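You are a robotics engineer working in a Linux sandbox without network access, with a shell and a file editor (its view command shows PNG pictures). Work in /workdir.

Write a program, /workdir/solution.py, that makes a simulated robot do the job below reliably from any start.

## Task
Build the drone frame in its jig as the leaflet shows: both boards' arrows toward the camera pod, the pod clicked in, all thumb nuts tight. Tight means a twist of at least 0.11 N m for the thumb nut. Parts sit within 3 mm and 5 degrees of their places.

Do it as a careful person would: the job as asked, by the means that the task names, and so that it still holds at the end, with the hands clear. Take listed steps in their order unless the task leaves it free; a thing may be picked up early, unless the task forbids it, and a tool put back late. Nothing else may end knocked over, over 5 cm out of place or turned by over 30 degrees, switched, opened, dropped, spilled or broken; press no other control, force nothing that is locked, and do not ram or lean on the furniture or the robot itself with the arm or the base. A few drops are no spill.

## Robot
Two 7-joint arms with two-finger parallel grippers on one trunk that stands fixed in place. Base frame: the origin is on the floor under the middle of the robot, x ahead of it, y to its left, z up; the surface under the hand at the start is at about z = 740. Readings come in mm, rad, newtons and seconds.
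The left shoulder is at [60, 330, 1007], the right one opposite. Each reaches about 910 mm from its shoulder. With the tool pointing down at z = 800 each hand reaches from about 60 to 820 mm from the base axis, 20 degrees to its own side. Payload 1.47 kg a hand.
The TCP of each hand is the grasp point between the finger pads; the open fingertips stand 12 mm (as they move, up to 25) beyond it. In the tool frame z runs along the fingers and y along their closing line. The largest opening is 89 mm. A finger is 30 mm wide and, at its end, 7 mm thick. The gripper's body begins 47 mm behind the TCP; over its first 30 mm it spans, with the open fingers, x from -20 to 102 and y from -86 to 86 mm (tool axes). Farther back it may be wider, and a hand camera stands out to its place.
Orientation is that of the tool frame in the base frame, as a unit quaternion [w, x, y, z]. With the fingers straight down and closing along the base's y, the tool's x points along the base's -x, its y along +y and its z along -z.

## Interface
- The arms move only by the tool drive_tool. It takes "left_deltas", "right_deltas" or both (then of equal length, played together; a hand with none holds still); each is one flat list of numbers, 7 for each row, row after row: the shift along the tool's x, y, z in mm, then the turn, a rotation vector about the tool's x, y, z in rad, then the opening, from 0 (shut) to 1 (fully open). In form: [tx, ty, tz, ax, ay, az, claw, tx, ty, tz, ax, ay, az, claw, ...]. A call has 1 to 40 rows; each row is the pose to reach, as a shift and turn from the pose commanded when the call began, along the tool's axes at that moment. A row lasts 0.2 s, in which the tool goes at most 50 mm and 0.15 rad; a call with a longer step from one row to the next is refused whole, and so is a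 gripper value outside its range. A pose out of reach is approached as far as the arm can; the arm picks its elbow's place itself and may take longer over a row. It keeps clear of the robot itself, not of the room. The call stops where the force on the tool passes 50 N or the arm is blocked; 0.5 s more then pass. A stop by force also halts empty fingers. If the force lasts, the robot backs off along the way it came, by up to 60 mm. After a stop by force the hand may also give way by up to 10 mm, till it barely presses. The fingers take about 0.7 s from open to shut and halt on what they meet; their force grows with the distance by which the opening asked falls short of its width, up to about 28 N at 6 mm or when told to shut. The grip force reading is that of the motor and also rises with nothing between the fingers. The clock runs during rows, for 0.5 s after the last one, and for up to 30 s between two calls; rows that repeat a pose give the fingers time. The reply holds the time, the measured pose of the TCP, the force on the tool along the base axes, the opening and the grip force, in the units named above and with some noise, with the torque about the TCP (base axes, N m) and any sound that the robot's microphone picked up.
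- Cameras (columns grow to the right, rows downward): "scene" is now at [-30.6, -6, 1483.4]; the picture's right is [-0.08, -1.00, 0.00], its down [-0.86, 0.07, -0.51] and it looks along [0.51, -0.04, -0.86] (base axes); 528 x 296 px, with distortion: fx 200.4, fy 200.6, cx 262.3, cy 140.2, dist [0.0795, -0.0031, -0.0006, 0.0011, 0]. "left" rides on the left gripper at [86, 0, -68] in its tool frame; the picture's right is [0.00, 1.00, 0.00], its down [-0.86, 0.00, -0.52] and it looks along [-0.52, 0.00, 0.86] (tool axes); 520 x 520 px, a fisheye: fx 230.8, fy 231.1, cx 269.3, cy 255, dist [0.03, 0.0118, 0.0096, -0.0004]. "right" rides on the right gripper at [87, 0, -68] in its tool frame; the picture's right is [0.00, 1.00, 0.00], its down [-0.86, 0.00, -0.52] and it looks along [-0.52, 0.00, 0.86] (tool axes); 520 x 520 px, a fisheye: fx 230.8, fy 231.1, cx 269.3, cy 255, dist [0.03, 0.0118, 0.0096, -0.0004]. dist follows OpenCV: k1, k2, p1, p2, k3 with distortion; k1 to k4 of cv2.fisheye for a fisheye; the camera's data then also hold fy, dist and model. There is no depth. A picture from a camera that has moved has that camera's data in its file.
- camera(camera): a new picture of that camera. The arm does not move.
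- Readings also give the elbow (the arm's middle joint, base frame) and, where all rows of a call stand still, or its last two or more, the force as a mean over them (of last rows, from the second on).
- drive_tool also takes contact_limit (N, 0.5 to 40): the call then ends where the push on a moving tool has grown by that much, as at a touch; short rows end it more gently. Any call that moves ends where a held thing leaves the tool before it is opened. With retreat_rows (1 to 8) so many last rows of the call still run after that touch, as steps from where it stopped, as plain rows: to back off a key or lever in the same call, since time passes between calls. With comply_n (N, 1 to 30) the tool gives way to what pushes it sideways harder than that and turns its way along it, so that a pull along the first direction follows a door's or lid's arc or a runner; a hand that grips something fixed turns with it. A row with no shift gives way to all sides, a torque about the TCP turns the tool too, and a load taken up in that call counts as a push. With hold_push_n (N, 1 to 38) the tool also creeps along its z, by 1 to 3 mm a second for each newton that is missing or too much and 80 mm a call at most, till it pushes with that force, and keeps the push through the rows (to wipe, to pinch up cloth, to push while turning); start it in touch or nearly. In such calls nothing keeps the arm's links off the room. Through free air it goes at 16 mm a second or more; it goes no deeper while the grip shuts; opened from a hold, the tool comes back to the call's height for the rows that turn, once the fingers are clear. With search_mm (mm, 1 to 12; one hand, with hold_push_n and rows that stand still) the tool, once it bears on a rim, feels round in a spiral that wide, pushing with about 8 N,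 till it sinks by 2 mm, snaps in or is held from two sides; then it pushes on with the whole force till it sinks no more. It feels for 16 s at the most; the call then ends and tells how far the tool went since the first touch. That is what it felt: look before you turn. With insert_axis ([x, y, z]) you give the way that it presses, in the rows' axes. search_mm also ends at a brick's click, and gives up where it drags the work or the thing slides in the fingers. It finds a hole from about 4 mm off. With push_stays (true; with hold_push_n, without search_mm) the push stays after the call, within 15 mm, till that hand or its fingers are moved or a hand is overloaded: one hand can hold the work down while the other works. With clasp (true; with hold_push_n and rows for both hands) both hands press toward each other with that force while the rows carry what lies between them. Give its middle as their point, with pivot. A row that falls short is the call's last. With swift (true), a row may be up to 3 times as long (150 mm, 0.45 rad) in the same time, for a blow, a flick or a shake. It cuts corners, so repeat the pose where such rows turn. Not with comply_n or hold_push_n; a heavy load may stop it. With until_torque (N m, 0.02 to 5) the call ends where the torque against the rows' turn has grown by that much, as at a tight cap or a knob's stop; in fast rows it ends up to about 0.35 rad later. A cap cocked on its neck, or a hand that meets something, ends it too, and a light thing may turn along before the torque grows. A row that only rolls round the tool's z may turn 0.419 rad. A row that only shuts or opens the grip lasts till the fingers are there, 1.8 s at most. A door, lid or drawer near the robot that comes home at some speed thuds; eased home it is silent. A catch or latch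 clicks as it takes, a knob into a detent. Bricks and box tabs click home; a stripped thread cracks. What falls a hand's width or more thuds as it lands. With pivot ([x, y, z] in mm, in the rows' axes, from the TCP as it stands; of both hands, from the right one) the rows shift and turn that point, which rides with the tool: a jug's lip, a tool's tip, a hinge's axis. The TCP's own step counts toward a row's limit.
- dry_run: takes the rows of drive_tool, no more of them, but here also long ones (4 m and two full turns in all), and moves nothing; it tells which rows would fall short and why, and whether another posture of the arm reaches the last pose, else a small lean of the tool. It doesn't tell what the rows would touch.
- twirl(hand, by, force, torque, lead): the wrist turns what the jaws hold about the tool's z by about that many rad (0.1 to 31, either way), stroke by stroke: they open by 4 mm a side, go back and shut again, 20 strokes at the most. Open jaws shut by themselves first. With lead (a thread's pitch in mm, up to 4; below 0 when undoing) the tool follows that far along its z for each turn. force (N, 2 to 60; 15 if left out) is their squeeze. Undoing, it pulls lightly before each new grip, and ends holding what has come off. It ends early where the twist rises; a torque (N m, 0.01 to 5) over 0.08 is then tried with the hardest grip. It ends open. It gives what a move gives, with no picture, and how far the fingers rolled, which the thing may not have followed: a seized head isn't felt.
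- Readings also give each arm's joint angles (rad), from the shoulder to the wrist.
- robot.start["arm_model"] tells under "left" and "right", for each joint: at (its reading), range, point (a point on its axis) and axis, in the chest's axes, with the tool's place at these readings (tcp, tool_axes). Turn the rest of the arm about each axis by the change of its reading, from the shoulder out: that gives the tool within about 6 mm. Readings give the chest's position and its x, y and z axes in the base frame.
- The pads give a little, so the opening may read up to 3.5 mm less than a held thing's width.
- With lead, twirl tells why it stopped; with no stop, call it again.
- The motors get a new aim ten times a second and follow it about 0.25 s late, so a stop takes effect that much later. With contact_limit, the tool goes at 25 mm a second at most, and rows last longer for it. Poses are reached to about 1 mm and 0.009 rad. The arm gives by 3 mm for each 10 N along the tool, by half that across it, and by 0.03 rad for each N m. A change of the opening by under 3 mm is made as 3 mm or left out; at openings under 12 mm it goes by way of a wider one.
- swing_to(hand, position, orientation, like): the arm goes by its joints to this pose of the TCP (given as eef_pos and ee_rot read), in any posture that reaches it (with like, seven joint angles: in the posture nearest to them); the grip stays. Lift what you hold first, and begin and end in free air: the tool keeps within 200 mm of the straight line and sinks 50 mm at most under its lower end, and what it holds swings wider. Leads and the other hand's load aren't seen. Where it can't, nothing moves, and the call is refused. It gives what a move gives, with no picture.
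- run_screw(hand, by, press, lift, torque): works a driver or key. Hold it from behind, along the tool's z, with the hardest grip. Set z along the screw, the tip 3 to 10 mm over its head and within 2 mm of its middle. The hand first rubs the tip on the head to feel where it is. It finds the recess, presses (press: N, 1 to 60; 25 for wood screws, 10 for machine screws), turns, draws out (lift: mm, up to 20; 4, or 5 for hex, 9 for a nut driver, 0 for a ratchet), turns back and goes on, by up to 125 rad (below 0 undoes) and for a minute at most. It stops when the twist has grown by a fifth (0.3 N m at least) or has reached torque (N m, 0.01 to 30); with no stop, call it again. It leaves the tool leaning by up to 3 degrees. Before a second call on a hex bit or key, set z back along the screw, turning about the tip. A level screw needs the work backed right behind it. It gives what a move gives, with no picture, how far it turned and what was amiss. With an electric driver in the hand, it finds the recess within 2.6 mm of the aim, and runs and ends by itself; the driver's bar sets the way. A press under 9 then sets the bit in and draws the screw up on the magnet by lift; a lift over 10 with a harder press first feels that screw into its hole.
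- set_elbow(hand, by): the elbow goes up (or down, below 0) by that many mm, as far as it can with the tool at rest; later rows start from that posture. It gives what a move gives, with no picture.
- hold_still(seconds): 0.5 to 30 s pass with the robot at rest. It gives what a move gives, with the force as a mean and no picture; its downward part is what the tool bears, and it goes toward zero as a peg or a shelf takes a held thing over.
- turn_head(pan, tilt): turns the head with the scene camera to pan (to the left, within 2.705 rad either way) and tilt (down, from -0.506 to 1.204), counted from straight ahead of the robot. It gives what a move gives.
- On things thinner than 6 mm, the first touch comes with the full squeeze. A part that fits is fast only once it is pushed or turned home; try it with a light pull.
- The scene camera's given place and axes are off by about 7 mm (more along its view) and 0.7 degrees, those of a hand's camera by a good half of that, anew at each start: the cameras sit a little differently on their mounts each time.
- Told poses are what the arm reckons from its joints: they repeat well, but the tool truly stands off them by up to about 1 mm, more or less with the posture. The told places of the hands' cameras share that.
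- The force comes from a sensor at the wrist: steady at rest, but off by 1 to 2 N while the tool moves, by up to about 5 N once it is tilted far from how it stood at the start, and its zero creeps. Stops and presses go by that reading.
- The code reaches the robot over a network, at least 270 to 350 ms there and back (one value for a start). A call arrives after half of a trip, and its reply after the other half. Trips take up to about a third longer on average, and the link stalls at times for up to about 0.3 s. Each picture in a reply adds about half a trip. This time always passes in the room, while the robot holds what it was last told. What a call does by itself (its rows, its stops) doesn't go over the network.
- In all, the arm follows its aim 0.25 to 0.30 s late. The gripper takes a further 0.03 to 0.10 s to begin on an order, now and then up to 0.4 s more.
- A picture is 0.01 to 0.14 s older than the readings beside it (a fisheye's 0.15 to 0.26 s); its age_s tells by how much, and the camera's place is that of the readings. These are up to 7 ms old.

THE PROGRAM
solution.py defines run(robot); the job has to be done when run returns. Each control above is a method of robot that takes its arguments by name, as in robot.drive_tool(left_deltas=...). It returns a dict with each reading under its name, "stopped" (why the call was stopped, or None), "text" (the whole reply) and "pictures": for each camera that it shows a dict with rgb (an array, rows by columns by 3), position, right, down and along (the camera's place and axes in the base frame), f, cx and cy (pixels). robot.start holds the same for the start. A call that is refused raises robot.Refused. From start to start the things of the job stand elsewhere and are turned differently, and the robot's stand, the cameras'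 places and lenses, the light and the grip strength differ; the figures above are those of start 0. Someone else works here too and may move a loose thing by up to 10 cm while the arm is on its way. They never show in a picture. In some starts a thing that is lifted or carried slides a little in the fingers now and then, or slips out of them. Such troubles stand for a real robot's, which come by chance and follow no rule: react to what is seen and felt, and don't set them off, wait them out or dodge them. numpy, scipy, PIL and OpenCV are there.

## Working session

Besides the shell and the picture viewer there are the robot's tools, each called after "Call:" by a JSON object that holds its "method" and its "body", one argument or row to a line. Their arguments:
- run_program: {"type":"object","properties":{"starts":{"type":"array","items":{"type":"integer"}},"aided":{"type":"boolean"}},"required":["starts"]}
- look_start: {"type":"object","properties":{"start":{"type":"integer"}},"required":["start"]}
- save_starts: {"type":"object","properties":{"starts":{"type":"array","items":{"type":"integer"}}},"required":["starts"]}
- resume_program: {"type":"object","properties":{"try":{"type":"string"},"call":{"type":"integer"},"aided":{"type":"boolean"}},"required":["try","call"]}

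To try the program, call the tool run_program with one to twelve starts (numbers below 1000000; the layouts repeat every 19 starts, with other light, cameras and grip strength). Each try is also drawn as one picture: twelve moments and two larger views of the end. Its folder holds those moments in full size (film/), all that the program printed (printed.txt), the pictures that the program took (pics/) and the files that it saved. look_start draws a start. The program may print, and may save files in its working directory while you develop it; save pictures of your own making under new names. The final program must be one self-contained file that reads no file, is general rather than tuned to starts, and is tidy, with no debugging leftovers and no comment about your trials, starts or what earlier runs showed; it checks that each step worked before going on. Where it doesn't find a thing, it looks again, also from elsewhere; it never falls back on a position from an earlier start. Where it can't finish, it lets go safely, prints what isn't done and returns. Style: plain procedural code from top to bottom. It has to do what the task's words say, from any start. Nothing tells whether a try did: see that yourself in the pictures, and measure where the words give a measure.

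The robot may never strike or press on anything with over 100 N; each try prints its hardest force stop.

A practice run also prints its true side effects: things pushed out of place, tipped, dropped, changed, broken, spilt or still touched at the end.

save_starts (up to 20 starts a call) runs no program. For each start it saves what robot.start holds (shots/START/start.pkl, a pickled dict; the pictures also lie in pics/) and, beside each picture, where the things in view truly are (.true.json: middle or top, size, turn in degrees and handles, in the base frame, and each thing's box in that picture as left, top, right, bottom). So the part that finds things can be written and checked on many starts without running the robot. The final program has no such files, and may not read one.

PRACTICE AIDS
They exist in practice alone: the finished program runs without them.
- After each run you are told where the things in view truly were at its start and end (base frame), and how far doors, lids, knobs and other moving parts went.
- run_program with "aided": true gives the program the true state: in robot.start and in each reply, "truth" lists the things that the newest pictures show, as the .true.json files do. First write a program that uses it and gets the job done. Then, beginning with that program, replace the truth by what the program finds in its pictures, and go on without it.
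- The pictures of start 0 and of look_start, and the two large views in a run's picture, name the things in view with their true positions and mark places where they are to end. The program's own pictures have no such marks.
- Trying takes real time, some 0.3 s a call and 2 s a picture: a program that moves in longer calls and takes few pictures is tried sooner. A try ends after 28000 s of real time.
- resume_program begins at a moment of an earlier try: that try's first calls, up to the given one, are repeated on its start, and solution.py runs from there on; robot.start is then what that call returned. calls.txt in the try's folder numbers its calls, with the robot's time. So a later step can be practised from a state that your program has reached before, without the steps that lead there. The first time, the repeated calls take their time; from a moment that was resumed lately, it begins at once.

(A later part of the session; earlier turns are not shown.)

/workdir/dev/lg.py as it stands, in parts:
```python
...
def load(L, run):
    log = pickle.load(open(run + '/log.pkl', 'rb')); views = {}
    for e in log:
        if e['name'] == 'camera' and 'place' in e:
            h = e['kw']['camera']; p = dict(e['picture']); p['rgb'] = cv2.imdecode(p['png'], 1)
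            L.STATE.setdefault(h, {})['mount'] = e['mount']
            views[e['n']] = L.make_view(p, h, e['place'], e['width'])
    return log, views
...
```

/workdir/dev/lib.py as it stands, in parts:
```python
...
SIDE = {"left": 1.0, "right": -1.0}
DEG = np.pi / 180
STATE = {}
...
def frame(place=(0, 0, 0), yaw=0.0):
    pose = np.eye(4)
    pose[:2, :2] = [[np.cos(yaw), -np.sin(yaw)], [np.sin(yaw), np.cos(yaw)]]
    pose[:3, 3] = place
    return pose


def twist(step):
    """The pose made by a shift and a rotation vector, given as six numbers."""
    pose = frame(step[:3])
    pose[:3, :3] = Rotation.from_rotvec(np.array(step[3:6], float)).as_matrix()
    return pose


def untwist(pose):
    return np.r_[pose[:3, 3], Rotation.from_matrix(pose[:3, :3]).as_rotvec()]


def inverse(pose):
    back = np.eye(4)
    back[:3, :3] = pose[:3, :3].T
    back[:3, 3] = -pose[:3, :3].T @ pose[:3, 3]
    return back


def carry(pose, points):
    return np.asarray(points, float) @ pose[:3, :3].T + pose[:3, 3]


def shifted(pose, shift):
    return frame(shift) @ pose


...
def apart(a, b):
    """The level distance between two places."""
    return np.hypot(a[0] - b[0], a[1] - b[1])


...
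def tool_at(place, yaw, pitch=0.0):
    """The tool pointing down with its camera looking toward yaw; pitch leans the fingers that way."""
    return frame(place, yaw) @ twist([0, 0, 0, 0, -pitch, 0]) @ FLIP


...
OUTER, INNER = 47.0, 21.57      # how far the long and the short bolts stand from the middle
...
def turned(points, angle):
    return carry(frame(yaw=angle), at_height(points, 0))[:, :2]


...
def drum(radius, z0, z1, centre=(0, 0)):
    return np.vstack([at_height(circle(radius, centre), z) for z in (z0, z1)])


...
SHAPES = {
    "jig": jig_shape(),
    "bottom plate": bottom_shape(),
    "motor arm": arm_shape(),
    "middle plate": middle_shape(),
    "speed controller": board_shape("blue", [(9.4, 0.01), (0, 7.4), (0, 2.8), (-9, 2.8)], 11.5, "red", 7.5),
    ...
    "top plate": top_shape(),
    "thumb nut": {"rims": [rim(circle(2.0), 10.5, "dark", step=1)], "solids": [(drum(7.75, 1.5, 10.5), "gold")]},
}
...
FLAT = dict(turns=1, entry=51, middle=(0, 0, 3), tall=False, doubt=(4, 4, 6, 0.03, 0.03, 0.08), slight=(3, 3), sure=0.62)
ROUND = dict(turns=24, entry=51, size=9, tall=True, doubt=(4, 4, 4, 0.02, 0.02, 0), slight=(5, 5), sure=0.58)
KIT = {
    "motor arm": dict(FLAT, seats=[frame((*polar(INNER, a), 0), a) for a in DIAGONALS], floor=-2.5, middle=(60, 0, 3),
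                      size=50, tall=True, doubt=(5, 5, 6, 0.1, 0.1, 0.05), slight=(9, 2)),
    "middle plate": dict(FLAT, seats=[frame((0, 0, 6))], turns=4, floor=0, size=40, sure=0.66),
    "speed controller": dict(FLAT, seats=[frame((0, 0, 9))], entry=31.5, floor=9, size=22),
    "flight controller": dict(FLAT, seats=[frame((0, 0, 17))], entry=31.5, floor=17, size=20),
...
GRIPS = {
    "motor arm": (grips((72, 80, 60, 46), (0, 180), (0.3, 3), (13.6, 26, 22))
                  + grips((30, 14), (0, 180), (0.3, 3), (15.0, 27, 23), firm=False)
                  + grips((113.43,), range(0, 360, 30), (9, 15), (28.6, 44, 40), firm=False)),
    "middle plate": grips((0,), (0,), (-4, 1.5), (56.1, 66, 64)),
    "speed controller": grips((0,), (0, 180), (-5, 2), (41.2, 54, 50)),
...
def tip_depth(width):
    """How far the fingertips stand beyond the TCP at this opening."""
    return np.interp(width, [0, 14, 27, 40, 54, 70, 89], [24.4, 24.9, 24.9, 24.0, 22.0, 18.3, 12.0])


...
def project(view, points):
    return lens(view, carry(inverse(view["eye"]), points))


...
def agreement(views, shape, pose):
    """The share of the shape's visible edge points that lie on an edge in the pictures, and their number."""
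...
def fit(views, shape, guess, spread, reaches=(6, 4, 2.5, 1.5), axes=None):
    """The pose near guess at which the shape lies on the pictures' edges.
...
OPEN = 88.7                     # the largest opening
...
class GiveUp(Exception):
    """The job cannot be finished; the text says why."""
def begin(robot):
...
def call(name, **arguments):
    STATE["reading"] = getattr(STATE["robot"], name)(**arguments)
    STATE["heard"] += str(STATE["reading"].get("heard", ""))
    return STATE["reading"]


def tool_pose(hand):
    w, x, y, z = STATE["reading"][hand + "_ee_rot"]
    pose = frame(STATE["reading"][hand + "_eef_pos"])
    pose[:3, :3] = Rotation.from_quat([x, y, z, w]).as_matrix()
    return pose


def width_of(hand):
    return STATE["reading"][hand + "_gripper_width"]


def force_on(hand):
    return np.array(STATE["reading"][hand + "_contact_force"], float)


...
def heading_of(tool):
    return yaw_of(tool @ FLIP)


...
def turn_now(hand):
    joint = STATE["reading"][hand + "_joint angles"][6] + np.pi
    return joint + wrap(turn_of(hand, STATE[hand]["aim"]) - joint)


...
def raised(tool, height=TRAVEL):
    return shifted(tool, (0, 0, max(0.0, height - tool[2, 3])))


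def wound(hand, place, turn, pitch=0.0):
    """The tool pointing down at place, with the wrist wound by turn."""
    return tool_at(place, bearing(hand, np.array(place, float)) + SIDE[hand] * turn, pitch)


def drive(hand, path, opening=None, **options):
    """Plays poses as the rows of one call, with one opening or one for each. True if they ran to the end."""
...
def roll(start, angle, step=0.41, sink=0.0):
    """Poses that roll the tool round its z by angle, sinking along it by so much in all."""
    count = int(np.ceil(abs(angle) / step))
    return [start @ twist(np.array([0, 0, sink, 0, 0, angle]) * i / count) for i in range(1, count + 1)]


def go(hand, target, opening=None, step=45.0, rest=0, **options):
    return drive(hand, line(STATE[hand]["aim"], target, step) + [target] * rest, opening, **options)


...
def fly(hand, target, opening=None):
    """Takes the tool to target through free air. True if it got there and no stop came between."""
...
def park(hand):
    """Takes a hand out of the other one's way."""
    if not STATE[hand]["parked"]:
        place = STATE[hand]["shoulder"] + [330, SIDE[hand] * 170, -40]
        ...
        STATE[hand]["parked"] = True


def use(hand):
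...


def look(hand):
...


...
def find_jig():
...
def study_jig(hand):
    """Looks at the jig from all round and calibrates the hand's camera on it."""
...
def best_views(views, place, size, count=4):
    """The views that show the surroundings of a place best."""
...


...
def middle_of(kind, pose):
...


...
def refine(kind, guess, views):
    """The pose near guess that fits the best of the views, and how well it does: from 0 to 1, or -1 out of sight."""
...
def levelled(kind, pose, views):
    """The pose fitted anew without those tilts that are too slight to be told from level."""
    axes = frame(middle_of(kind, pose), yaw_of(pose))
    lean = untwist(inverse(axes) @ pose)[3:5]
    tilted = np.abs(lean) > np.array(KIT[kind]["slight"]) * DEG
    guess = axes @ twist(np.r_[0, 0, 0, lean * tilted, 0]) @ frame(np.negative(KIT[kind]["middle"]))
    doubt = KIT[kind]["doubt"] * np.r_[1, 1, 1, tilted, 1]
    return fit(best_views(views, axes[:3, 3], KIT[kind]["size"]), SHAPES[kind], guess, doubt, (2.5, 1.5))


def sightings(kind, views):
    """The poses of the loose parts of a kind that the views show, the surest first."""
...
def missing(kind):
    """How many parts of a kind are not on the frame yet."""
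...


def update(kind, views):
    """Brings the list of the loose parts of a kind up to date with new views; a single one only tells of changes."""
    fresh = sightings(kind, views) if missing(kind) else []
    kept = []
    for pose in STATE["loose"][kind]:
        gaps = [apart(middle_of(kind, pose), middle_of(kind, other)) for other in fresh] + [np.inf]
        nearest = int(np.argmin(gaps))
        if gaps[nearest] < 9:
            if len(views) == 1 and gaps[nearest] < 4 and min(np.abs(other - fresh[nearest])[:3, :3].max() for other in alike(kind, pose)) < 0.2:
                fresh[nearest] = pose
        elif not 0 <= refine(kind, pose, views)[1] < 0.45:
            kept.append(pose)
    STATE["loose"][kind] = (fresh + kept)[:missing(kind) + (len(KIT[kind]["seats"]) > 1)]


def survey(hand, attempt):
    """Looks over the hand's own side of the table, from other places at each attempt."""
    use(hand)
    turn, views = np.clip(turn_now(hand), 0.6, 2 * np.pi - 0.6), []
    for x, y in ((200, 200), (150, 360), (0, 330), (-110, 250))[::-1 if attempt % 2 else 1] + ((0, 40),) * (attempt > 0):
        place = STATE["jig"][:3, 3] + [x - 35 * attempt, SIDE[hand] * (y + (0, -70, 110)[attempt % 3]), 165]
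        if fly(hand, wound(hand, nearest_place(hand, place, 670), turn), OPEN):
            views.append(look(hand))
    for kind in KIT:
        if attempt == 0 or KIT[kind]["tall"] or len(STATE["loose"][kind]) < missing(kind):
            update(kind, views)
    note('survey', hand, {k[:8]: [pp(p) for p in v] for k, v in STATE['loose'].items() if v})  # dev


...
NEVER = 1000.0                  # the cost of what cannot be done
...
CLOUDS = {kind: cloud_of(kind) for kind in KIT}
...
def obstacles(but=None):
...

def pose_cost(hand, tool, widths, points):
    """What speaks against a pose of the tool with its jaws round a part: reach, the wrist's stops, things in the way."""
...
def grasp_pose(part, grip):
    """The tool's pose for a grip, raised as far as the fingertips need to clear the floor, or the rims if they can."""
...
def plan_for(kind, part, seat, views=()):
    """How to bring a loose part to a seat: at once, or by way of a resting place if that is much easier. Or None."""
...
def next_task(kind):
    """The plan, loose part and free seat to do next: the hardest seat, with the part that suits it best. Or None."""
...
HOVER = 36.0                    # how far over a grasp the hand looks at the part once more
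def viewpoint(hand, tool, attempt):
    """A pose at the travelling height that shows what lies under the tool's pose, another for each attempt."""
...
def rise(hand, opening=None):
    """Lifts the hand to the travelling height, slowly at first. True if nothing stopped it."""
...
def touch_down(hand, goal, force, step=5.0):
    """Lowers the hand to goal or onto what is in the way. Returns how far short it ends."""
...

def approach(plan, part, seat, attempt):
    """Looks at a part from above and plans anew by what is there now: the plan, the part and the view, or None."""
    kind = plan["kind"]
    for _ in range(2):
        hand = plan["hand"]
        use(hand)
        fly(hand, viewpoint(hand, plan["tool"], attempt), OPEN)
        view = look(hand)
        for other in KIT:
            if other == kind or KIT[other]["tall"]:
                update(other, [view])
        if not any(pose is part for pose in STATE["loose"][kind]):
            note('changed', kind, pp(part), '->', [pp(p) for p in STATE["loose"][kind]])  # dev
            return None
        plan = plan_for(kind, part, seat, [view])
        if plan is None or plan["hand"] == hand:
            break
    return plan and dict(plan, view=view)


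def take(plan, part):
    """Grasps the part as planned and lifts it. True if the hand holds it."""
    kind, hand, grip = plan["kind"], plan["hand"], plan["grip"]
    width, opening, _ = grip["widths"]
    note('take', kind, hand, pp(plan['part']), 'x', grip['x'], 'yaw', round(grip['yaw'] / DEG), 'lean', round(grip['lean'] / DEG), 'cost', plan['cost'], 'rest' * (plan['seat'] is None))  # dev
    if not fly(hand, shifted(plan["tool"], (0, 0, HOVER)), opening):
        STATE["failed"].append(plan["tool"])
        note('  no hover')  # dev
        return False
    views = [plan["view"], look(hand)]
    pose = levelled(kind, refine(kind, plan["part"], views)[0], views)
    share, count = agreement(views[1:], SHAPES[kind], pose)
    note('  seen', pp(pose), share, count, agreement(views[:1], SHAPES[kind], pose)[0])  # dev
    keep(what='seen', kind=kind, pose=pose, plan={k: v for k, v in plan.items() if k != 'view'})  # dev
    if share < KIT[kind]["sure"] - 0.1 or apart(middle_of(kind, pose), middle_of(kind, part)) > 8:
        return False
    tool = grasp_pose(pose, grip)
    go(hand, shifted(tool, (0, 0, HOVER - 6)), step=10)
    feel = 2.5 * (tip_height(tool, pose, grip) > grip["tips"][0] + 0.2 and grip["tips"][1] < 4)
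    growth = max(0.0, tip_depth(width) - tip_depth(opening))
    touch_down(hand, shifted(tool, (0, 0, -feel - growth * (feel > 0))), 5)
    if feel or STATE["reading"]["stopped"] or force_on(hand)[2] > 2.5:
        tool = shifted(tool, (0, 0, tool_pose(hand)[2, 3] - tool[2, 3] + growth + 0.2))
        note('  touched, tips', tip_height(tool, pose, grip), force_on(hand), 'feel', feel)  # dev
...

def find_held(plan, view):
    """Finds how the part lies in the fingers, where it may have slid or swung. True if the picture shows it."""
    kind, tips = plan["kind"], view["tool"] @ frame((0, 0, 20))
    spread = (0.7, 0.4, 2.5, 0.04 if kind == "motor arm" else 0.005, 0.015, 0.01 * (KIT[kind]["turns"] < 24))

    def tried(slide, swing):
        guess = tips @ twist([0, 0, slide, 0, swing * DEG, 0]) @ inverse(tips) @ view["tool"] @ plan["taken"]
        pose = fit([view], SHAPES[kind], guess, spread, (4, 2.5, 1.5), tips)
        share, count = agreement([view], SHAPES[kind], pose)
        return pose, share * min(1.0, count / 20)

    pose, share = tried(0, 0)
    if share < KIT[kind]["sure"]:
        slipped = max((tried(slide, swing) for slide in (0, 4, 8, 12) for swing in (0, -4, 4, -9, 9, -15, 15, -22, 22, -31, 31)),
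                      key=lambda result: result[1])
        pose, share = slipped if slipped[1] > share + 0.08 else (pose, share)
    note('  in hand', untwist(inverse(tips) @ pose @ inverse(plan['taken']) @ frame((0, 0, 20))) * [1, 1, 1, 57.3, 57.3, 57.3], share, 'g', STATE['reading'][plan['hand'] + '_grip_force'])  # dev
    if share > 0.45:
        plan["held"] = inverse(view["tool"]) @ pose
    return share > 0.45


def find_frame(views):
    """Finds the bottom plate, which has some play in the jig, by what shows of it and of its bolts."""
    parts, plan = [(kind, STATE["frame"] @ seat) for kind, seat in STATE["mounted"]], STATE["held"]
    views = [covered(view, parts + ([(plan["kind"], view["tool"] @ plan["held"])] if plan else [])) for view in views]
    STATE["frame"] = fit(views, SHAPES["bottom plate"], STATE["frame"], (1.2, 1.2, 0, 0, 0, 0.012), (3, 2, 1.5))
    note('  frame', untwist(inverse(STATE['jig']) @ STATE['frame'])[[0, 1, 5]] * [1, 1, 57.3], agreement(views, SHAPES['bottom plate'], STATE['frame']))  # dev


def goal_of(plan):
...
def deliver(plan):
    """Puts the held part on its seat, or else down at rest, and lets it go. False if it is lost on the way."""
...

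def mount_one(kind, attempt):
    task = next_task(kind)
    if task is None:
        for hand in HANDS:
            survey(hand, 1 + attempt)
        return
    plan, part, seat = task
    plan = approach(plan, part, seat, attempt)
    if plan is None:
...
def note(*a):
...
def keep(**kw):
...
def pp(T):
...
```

View /workdir/tmp/a_42.png

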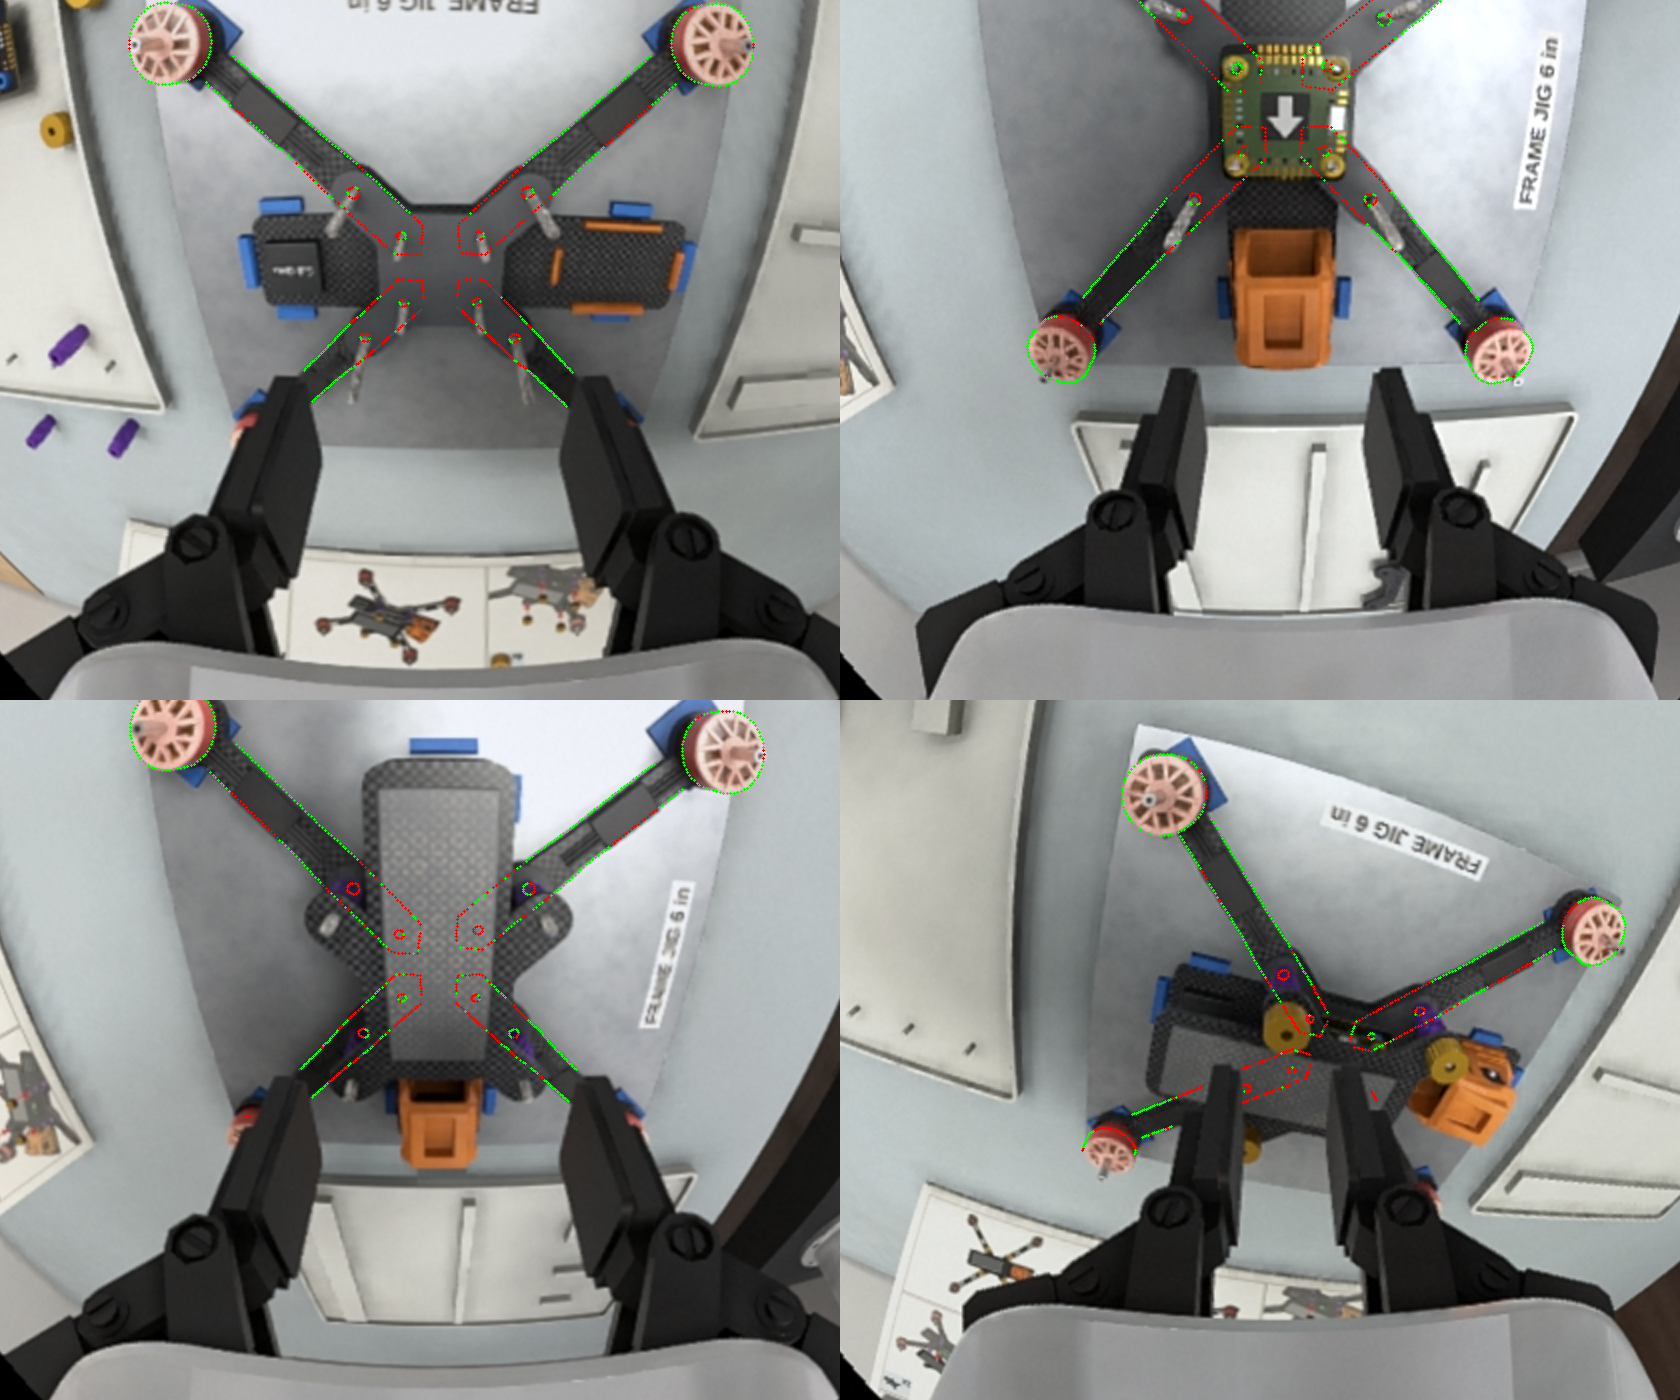

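```bash
cd /workdir/dev && export OMP_NUM_THREADS=1 OPENBLAS_NUM_THREADS=1 && grep -h "LOST" ../runs/*/notes.txt | wc -l; grep -l "LOST\|left the tool" ../runs/*/notes.txt ../runs/*/printed.txt; cat ../runs/*/notes.txt | grep -c " shut "; python3 - <<'E'
def sub(f,a,b):
    s=open(f).read(); assert s.count(a)==1,(f,a,s.count(a)); open(f,'w').write(s.replace(a,b))
def between(f,a,b,new):
    s=open(f).read(); i=s.index(a); j=s.index(b,i) if b else len(s); open(f,'w').write(s[:i]+new+s[j:])
sub('s2_shapes.py','doubt=(4, 4, 4, 0.02, 0.02, 0)','doubt=(4, 4, 1.5, 0.02, 0.02, 0)')
sub('s2_shapes.py','drum(7.75, 1.5, 10.5)','drum(7.6, 1.5, 10.5)')
sub('s6_parts.py','''    return fit(best_views(views, axes[:3, 3], KIT[kind]["size"]), SHAPES[kind], guess, doubt, (2.5, 1.5))''',
'''    return fit(best_views(views, axes[:3, 3], KIT[kind]["size"]) or views, SHAPES[kind], guess, doubt, (2.5, 1.5))''')
between('s6_parts.py','def update(','def survey(','''def pixels_apart(view, first, second):
    return np.linalg.norm(project(view, first) - project(view, second), axis=-1).max()


def update(kind, views):
    """Brings the list of the loose parts of a kind up to date with new views; a single one only tells of changes."""
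    fresh, confirmed, unseen = sightings(kind, views) if missing(kind) else [], [], []
    for pose in STATE["loose"][kind]:
        middle, single = middle_of(kind, pose), len(views) == 1
        others = [other for other in fresh if apart(middle, middle_of(kind, other)) > 9
                  and not (single and pixels_apart(views[0], middle, middle_of(kind, other)) < 9)]
        now, share = refine(kind, pose, views)
        if single and share > KIT[kind]["sure"] and pixels_apart(views[0], carry(pose, CLOUDS[kind]), carry(now, CLOUDS[kind])) < 5:
            confirmed.append(pose)
            fresh = others
        elif len(others) == len(fresh) and not 0 <= share < 0.45:
            unseen.append(pose)
    STATE["loose"][kind] = (confirmed + fresh + unseen)[:missing(kind) + (len(KIT[kind]["seats"]) > 1)]


''')
between('s8_work.py','def approach(','def take(','''def approach(plan, part, seat, attempt):
    """Looks at a part from above. Returns a new plan by what is there now, with the view and the part, or None."""
    kind = plan["kind"]
    for _ in range(2):
        hand, middle = plan["hand"], middle_of(kind, part)
        use(hand)
        fly(hand, viewpoint(hand, plan["tool"], attempt), OPEN)
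        view = look(hand)
        for other in KIT:
            if other == kind or KIT[other]["tall"]:
                update(other, [view])
        near = [pose for pose in STATE["loose"][kind] if apart(middle_of(kind, pose), middle) < 15]
        if not any(pose is part for pose in near): note('changed', kind, pp(part), '->', [pp(p) for p in near or STATE["loose"][kind]])  # dev
        if not near:
            return None
        part = min(near, key=lambda pose: apart(middle_of(kind, pose), middle))
        plan = plan_for(kind, part, seat, [view])
        if plan is None or plan["hand"] == hand:
            break
    return plan and dict(plan, view=view, loose=part)


''')
sub('s8_work.py','def take(plan, part):','def take(plan):')
sub('s8_work.py','''    kind, hand, grip = plan["kind"], plan["hand"], plan["grip"]
    width, opening, _ = grip["widths"]
''','''    kind, hand, grip, part = plan["kind"], plan["hand"], plan["grip"], plan["loose"]
    width, opening, _ = grip["widths"]
    use(hand)
''')
sub('s8_work.py','''apart(middle_of(kind, pose), middle_of(kind, part)) > 8:
        return False''','''apart(middle_of(kind, pose), middle_of(kind, part)) > 10:
        return False''')
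between('s8_work.py','def find_held(','def find_frame(','''def find_held(plan, view):
    """Finds how the part lies in the fingers, where it may have slid or swung. True if the picture shows it."""
    kind, tips = plan["kind"], view["tool"] @ frame((0, 0, 20))
    spread = np.array([0.7, 0.4, 2.5, 0.04 if kind == "motor arm" else 0.005, 0.015, 0.01 * (KIT[kind]["turns"] < 24)])

    def tried(x, z, swing, doubt, reaches):
        guess = tips @ twist([x, 0, z, 0, swing * DEG, 0]) @ inverse(tips) @ view["tool"] @ plan["taken"]
        pose = fit([view], SHAPES[kind], guess, doubt, reaches, tips)
        share, count = agreement([view], SHAPES[kind], pose)
        return pose, share * min(1.0, count / 20) - 0.002 * (abs(x) + z + abs(swing))

    pose, share = tried(0, 0, 0, spread, (4, 2.5, 1.5))
    if share < 0.72:
        slips = [tried(x, z, swing, spread * [5, 1, 1.5, 1, 6, 1], (6, 4, 2.5, 1.5))
                 for x in (0, -7, 7) for z in (0, 5, 10) for swing in (0, -6, 6, -13, 13, -22, 22, -33, 33)]
        pose, share = max([(pose, share + 0.08)] + slips, key=lambda result: result[1])
    note('  in hand', untwist(inverse(tips) @ pose @ inverse(plan['taken']) @ frame((0, 0, 20))) * [1, 1, 1, 57.3, 57.3, 57.3], share, 'g', STATE['reading'][plan['hand'] + '_grip_force'])  # dev
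    if share > 0.5:
        plan["held"] = inverse(view["tool"]) @ pose
    return share > 0.5


''')
between('s8_work.py','def mount_one(',None,'''def press_home(plan):
    """Presses a board that hangs on its bolts down with the shut fingertips."""
    hand, seat = plan["hand"], STATE["frame"] @ plan["target"]
    tool = tool_at(seat[:3, 3] + [0, 0, 6 + tip_depth(0)], heading_of(goal_of(plan)))
    if fly(hand, raised(tool), 0.0) and fly(hand, shifted(tool, (0, 0, 30))):
        touch_down(hand, tool, 8, 4)
    rise(hand)


def seated(plan):
    """Checks that the part that was let go lies on its seat, with more looks if the first leaves a doubt."""
    kind, hand, views = plan["kind"], plan["hand"], []
    for attempt in range(3):
        if attempt:
            fly(hand, viewpoint(hand, goal_of(plan), attempt), OPEN)
        views.append(look(hand))
        find_frame(views[-1:])
        target = STATE["frame"] @ plan["target"]
        fits = [fit(views, SHAPES[kind], shifted(target, (0, 0, z)), (0.7, 0.7, 3, 0.01, 0.01, 0.04 * (KIT[kind]["turns"] < 24)))
                for z in (0, 6, 12)]
        shares = [agreement(views, SHAPES[kind], pose)[0] - 0.01 * abs(pose[2, 3] - target[2, 3]) for pose in fits]
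        height = fits[np.argmax(shares)][2, 3] - target[2, 3]
        note('  seated', untwist(inverse(target) @ fits[np.argmax(shares)]) * [1, 1, 1, 57.3, 57.3, 57.3], max(shares))  # dev
        if max(shares) > 0.45 and height < 3.5:
            return True
        if attempt == 1 and "controller" in kind and max(shares) > 0.45:
            press_home(plan)
            views = []
    return max(shares) > 0.25


def mount_one(kind, attempt):
    """One try to bring one part of a kind onto the frame, or at least to a place from where that can be done."""
    task = next_task(kind)
    if task is None:
        for hand in HANDS:
            survey(hand, 1 + attempt)
        return
    plan = approach(*task, attempt)
    if plan is None:
        return
    hand, taken = plan["hand"], take(plan)
    delivered = taken and deliver(plan)
    if delivered and plan["seat"] is None:
        STATE["loose"][kind].append(STATE["frame"] @ plan["target"])
        return
    if delivered:
        STATE["mounted"].append((kind, plan["seat"]))
        if seated(plan):
            return
        STATE["mounted"].pop()
    note('  UNSEATED' if delivered else '  LOST' if STATE['held'] else '  NOT TAKEN', pp(tool_pose(hand)), STATE['reading']['stopped'])  # dev
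    lost, STATE["held"] = delivered or STATE["held"], None
    rise(hand)
    if lost:
        fly(hand, viewpoint(hand, STATE[hand]["aim"], 0), OPEN)
        update(kind, [look(hand)])
''')
open('s9_run.py','w').write('''

# ---------------------------------------------------------------- the thumb nuts

STROKE = 5.6                    # the turn of the wrist from near one stop to near the other
LEAD = 0.7 / (2 * np.pi)        # how far a nut sinks for each rad
NUT_GAP = 24.0                  # the opening at which the jaws turn freely round a nut
NUT_DOWN = 40.0                 # the height of a nut that bears on the top plate


def torque_on(hand):
    return STATE["reading"][hand + "_ft_torque"][2]


def turning_pose(hand, place):
    """The tool's pose round a nut at place, with the wrist wound back for a stroke."""
    height = STATE["frame"][2, 3] + NUT_DOWN + 5.5 + tip_depth(16)
    return wound(hand, (place[0], place[1], height), np.pi + SIDE[hand] * STROKE / 2)


def reach_nut(seat, height):
    """Puts the open jaws round the nut that stands at this height over a seat. Returns the hand and its pose."""
    for attempt in range(4):
        target = STATE["frame"] @ frame((*seat[:2, 3], height))
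        hand = min(HANDS, key=lambda hand: apart(STATE[hand]["shoulder"], target[:3, 3]) + 25 * STATE[hand]["parked"])
        use(hand)
        tool = turning_pose(hand, target[:3, 3])
        fly(hand, viewpoint(hand, tool, attempt) if attempt else raised(tool), NUT_GAP)
        view = look(hand)
        nut = fit([view], SHAPES["thumb nut"], target, (1.5, 1.5, 0, 0, 0, 0))
        note('nut', hand, nut[:3, 3] - target[:3, 3], agreement([view], SHAPES['thumb nut'], nut))  # dev
        if agreement([view], SHAPES["thumb nut"], nut)[0] > 0.5:
            tool = turning_pose(hand, nut[:3, 3])
            if fly(hand, shifted(tool, (0, 0, 14))) and touch_down(hand, tool, 6) < 2:
                return hand, tool
            rise(hand)
    raise GiveUp("a thumb nut could not be reached on its bolt")


def snug_up(hand, room, zero):
    """Turns on in small steps, by room at the most, until the wrist bears the twist of a tight nut. True if it does."""
    twists = [torque_on(hand) - zero]
    for step in range(int(room / 0.12)):
        drive(hand, roll(STATE[hand]["aim"], 0.12))
        twists.append(torque_on(hand) - zero)
        if max(np.convolve(twists, [0.5, 0.5], "valid")) > max(0.14, 0.18 - 0.001 * step):
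            note('  tight', np.array(twists), 'zero', zero)  # dev
            return True
    note('  not tight', np.array(twists), 'zero', zero)  # dev
    return False


def turn_nut(seat, height, tight):
    """Turns a nut stroke by stroke until it bears on the plate, or on until it is tight. Returns the angle turned."""
    hand, tool = reach_nut(seat, height)
    zeros, angle, start = [call("hold_still", seconds=0.5)[hand + "_ft_torque"][2] for _ in range(1 + 4 * tight)], 0.0, turn_now(hand)
    back = []
    for stroke in range(14):
        drive(hand, back + [tool] * 2, [NUT_GAP] * (len(back) + 1) + [0.0])
        if abs(width_of(hand) - 15) > 3:
            raise GiveUp("a thumb nut was lost from its bolt")
        free = drive(hand, roll(tool, STROKE, sink=STROKE * LEAD + (stroke % 8 == 0 and not tight)), until_torque=0.06)
        turned_by = abs(turn_now(hand) - start)
        angle += turned_by
        if not free and (not tight or snug_up(hand, STROKE - turned_by, np.mean(zeros))):
            note('  turned', angle, STATE['reading']['stopped'], STATE['heard'])  # dev
            go(hand, STATE[hand]["aim"], NUT_GAP)
            rise(hand)
            return angle
        back = [STATE[hand]["aim"]] + roll(STATE[hand]["aim"], -abs(turn_now(hand) - start))[:-1]
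    raise GiveUp("a thumb nut could not be made tight")


def arm_offset(seat, view):
    """How far the motor of the arm on a seat stands to the side of its place, or None if the view does not show it."""
    pivot = STATE["frame"] @ seat @ frame(((OUTER - INNER) / 2, 0, 0))
    pose = fit([view], SHAPES["motor arm"], STATE["frame"] @ seat, (0.6, 0.5, 0, 0, 0, 0.05), (8, 6, 4, 2.5, 1.5), pivot)
    share, count = agreement([view], SHAPES["motor arm"], pose)
    return carry(inverse(pivot) @ pose, (113.43, 0, 0))[1] if share > 0.4 and count > 60 else None


def straighten_arm(seat):
    """An arm has play on its bolts: if it stands askew, the jaws shut round its motor where that should be."""
    target, points = STATE["frame"] @ seat, obstacles()
    ways = [(grip["cost"] + pose_cost(hand, grasp_pose(target, grip), grip["widths"], points) + STATE[hand]["parked"], hand, grip)
            for hand in HANDS for grip in GRIPS["motor arm"] if grip["x"] > 100 and abs(np.sin(grip["yaw"])) < 0.01]
    cost, hand, grip = min(ways, key=lambda way: way[0])
    tool, (width, opening, _) = grasp_pose(target, grip), grip["widths"]
    use(hand)
    for _ in range(2):
        if cost >= NEVER or not fly(hand, raised(tool), OPEN):
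            return
        offset = arm_offset(seat, look(hand))
        note('arm', hand, round(grip['yaw'] / DEG), round(grip['lean'] / DEG), cost, offset)  # dev
        if offset is not None and abs(offset) < 2:
            return
        if fly(hand, shifted(tool, (0, 0, 32)), opening) and touch_down(hand, tool, 5) < 3:
            go(hand, tool, width - 4, rest=1)
            note('  shut', width_of(hand), force_on(hand))  # dev
            go(hand, tool, opening)
        rise(hand)


def tighten_nuts():
    """Runs the nuts down, sets the arms straight, and tightens the nuts crosswise."""
    seats = KIT["thumb nut"]["seats"]
    angles = {number: turn_nut(seats[number], seats[number][2, 3], False) for number in (1, 2, 3, 0)}
    for seat in KIT["motor arm"]["seats"]:
        straighten_arm(seat)
    for number in (2, 0, 3, 1):
        height = max(NUT_DOWN, seats[number][2, 3] - angles[number] * LEAD)
        if angles[number] + turn_nut(seats[number], height, True) < 20:
            raise GiveUp("a thumb nut binds before it is down on the plate")


# ---------------------------------------------------------------- the job

def build():
    STATE["jig"] = find_jig()
    for hand in HANDS[::-1]:
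        use(hand)
        views = study_jig(hand)
        STATE["frame"] = STATE["jig"]
        find_frame(views)
        survey(hand, 0)
    for kind in KIT:
        attempt = 0
        while missing(kind):
            before = missing(kind)
            mount_one(kind, attempt)
            attempt = attempt + 1 if missing(kind) == before else 0
            if attempt > 8:
                raise GiveUp("a %s could not be put on" % kind)
    keep(what='built', state={k: v for k, v in STATE.items() if k not in ('robot', 'reading', 'held')})  # dev
    tighten_nuts()


def withdraw():
    """Sets down what a hand still holds where it was taken, and takes both hands clear."""
    plan, STATE["held"] = STATE["held"], None
    if plan and fly(plan["hand"], shifted(plan["tool"], (0, 0, HOVER))):
        touch_down(plan["hand"], plan["tool"], 6)
    for hand in HANDS:
        if not STATE[hand]["parked"]:
            go(hand, STATE[hand]["aim"], max(STATE[hand]["opening"], width_of(hand) + 8))
            rise(hand)
            park(hand)


def run(robot):
    begin(robot)
    try:
        build()
        print("Done: the frame is built and its nuts are tight.")
    except (GiveUp, robot.Refused) as reason:
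        print("Not done:", reason)
        print("Not on the frame:", ", ".join("%d %s" % (missing(kind), kind) for kind in KIT if missing(kind)) or "nothing")
    keep(what='end', state={k: v for k, v in STATE.items() if k not in ('robot', 'reading', 'held')})  # dev
    withdraw()
''')
open('exp.py','w').write('')
E
sh mkexp.sh; python3 -m pyflakes lib.py 2>/dev/null | head; cat > t33.py <<'E'
import lib as L, numpy as np, pickle, time
D=pickle.load(open('/workdir/tmp/held.pkl','rb')); out=[]
L.STATE['reading']={'left_grip_force':0,'right_grip_force':0}
L.note=lambda *a: out.append(a)
for run,n,kind,v,taken in D:
    p=dict(kind=kind,taken=taken,hand=v['hand']); t=time.time(); ok=L.find_held(p,v); d,sh=out[-1][1:3]
    if time.time()-t>0.4 or not ok: print(run,n,kind,d,round(sh,2),'%.1fs'%(time.time()-t))
E
python3 t33.py
```

```text
1
../runs/019_start38/notes.txt
../runs/017_start48/printed.txt
118
019_start38 286 camera pod [ 0.46 -0.02 -0.79 -0.02  0.18 -0.07] 0.73 1.1s
019_start38 467 thumb nut [-0.08  0.15 -0.42  0.    0.09 -0.  ] 0.67 0.9s
019_start39 231 speed controller [ 2.88 -0.23  1.   -0.1   2.16  0.17] 0.92 2.0s
019_start39 234 speed controller [ 3.08 -0.23  0.77 -0.09  2.08  0.23] 0.88 2.0s
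019_start39 278 camera pod [-0.27  0.22  0.24 -0.03 -0.13  0.16] 0.75 1.1s
019_start39 394 top plate [-0.51 -0.04 -0.41 -0.09  0.3   0.34] 0.77 1.5s
020_start42 95 motor arm [-0.62  0.11  1.31  0.43 -5.03  0.01] 0.99 1.3s
020_start42 98 motor arm [-0.65  0.13  1.35  0.39 -5.09  0.03] 1.0 1.3s
020_start42 187 speed controller [ 5.75 -0.17  1.44  0.    3.29 -0.09] 0.87 1.9s
020_start42 190 speed controller [ 5.77 -0.18  1.42  0.01  3.33 -0.09] 0.85 1.9s
020_start42 198 speed controller [ 5.53 -0.19  0.75 -0.01  0.02 -0.03] 0.91 1.9s
020_start42 201 speed controller [ 5.51 -0.2   0.78 -0.02  0.04 -0.03] 0.88 1.9s
020_start42 209 speed controller [ 5.26 -0.18  0.09 -0.05 -3.62  0.01] 0.88 1.8s
020_start42 212 speed controller [ 5.22 -0.19  0.12 -0.02 -3.65 -0.03] 0.88 1.8s
020_start42 215 speed controller [ 5.22 -0.18  0.14 -0.06 -3.61  0.  ] 0.88 1.8s
020_start42 422 top plate [-0.51  0.18 -0.54 -0.09  0.7   0.49] 0.76 1.5s
020_start42 425 top plate [-0.52  0.16 -0.55 -0.12  0.61  0.39] 0.79 1.5s
020_start44 210 speed controller [ 3.9  -0.28  0.32  0.06  2.9  -0.17] 0.91 1.8s
020_start44 213 speed controller [ 3.85 -0.26  0.39  0.06  2.86 -0.17] 0.86 1.8s
020_start44 232 flight controller [ 3.53  0.3   2.35  0.03 -1.05 -0.11] 0.78 1.8s
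020_start44 235 flight controller [ 3.51  0.28  2.37  0.04 -1.03 -0.09] 0.84 1.8s
020_start49 232 flight controller [ 0.5  -0.1  -0.31  0.12 -0.61 -0.97] 0.73 1.8s
020_start49 235 flight controller [ 0.48 -0.13 -0.17  0.12 -0.25 -0.93] 0.78 1.8s
020_start49 257 camera pod [ 0.7  -0.01 -1.15 -0.    0.1  -0.05] 0.75 1.1s
020_start49 329 spacer [-4.84  0.16  4.3  -0.02  1.96  0.  ] 0.89 1.0s
020_start49 332 spacer [-6.08  0.16  5.55 -0.04  3.84 -0.  ] 0.87 1.0s
```

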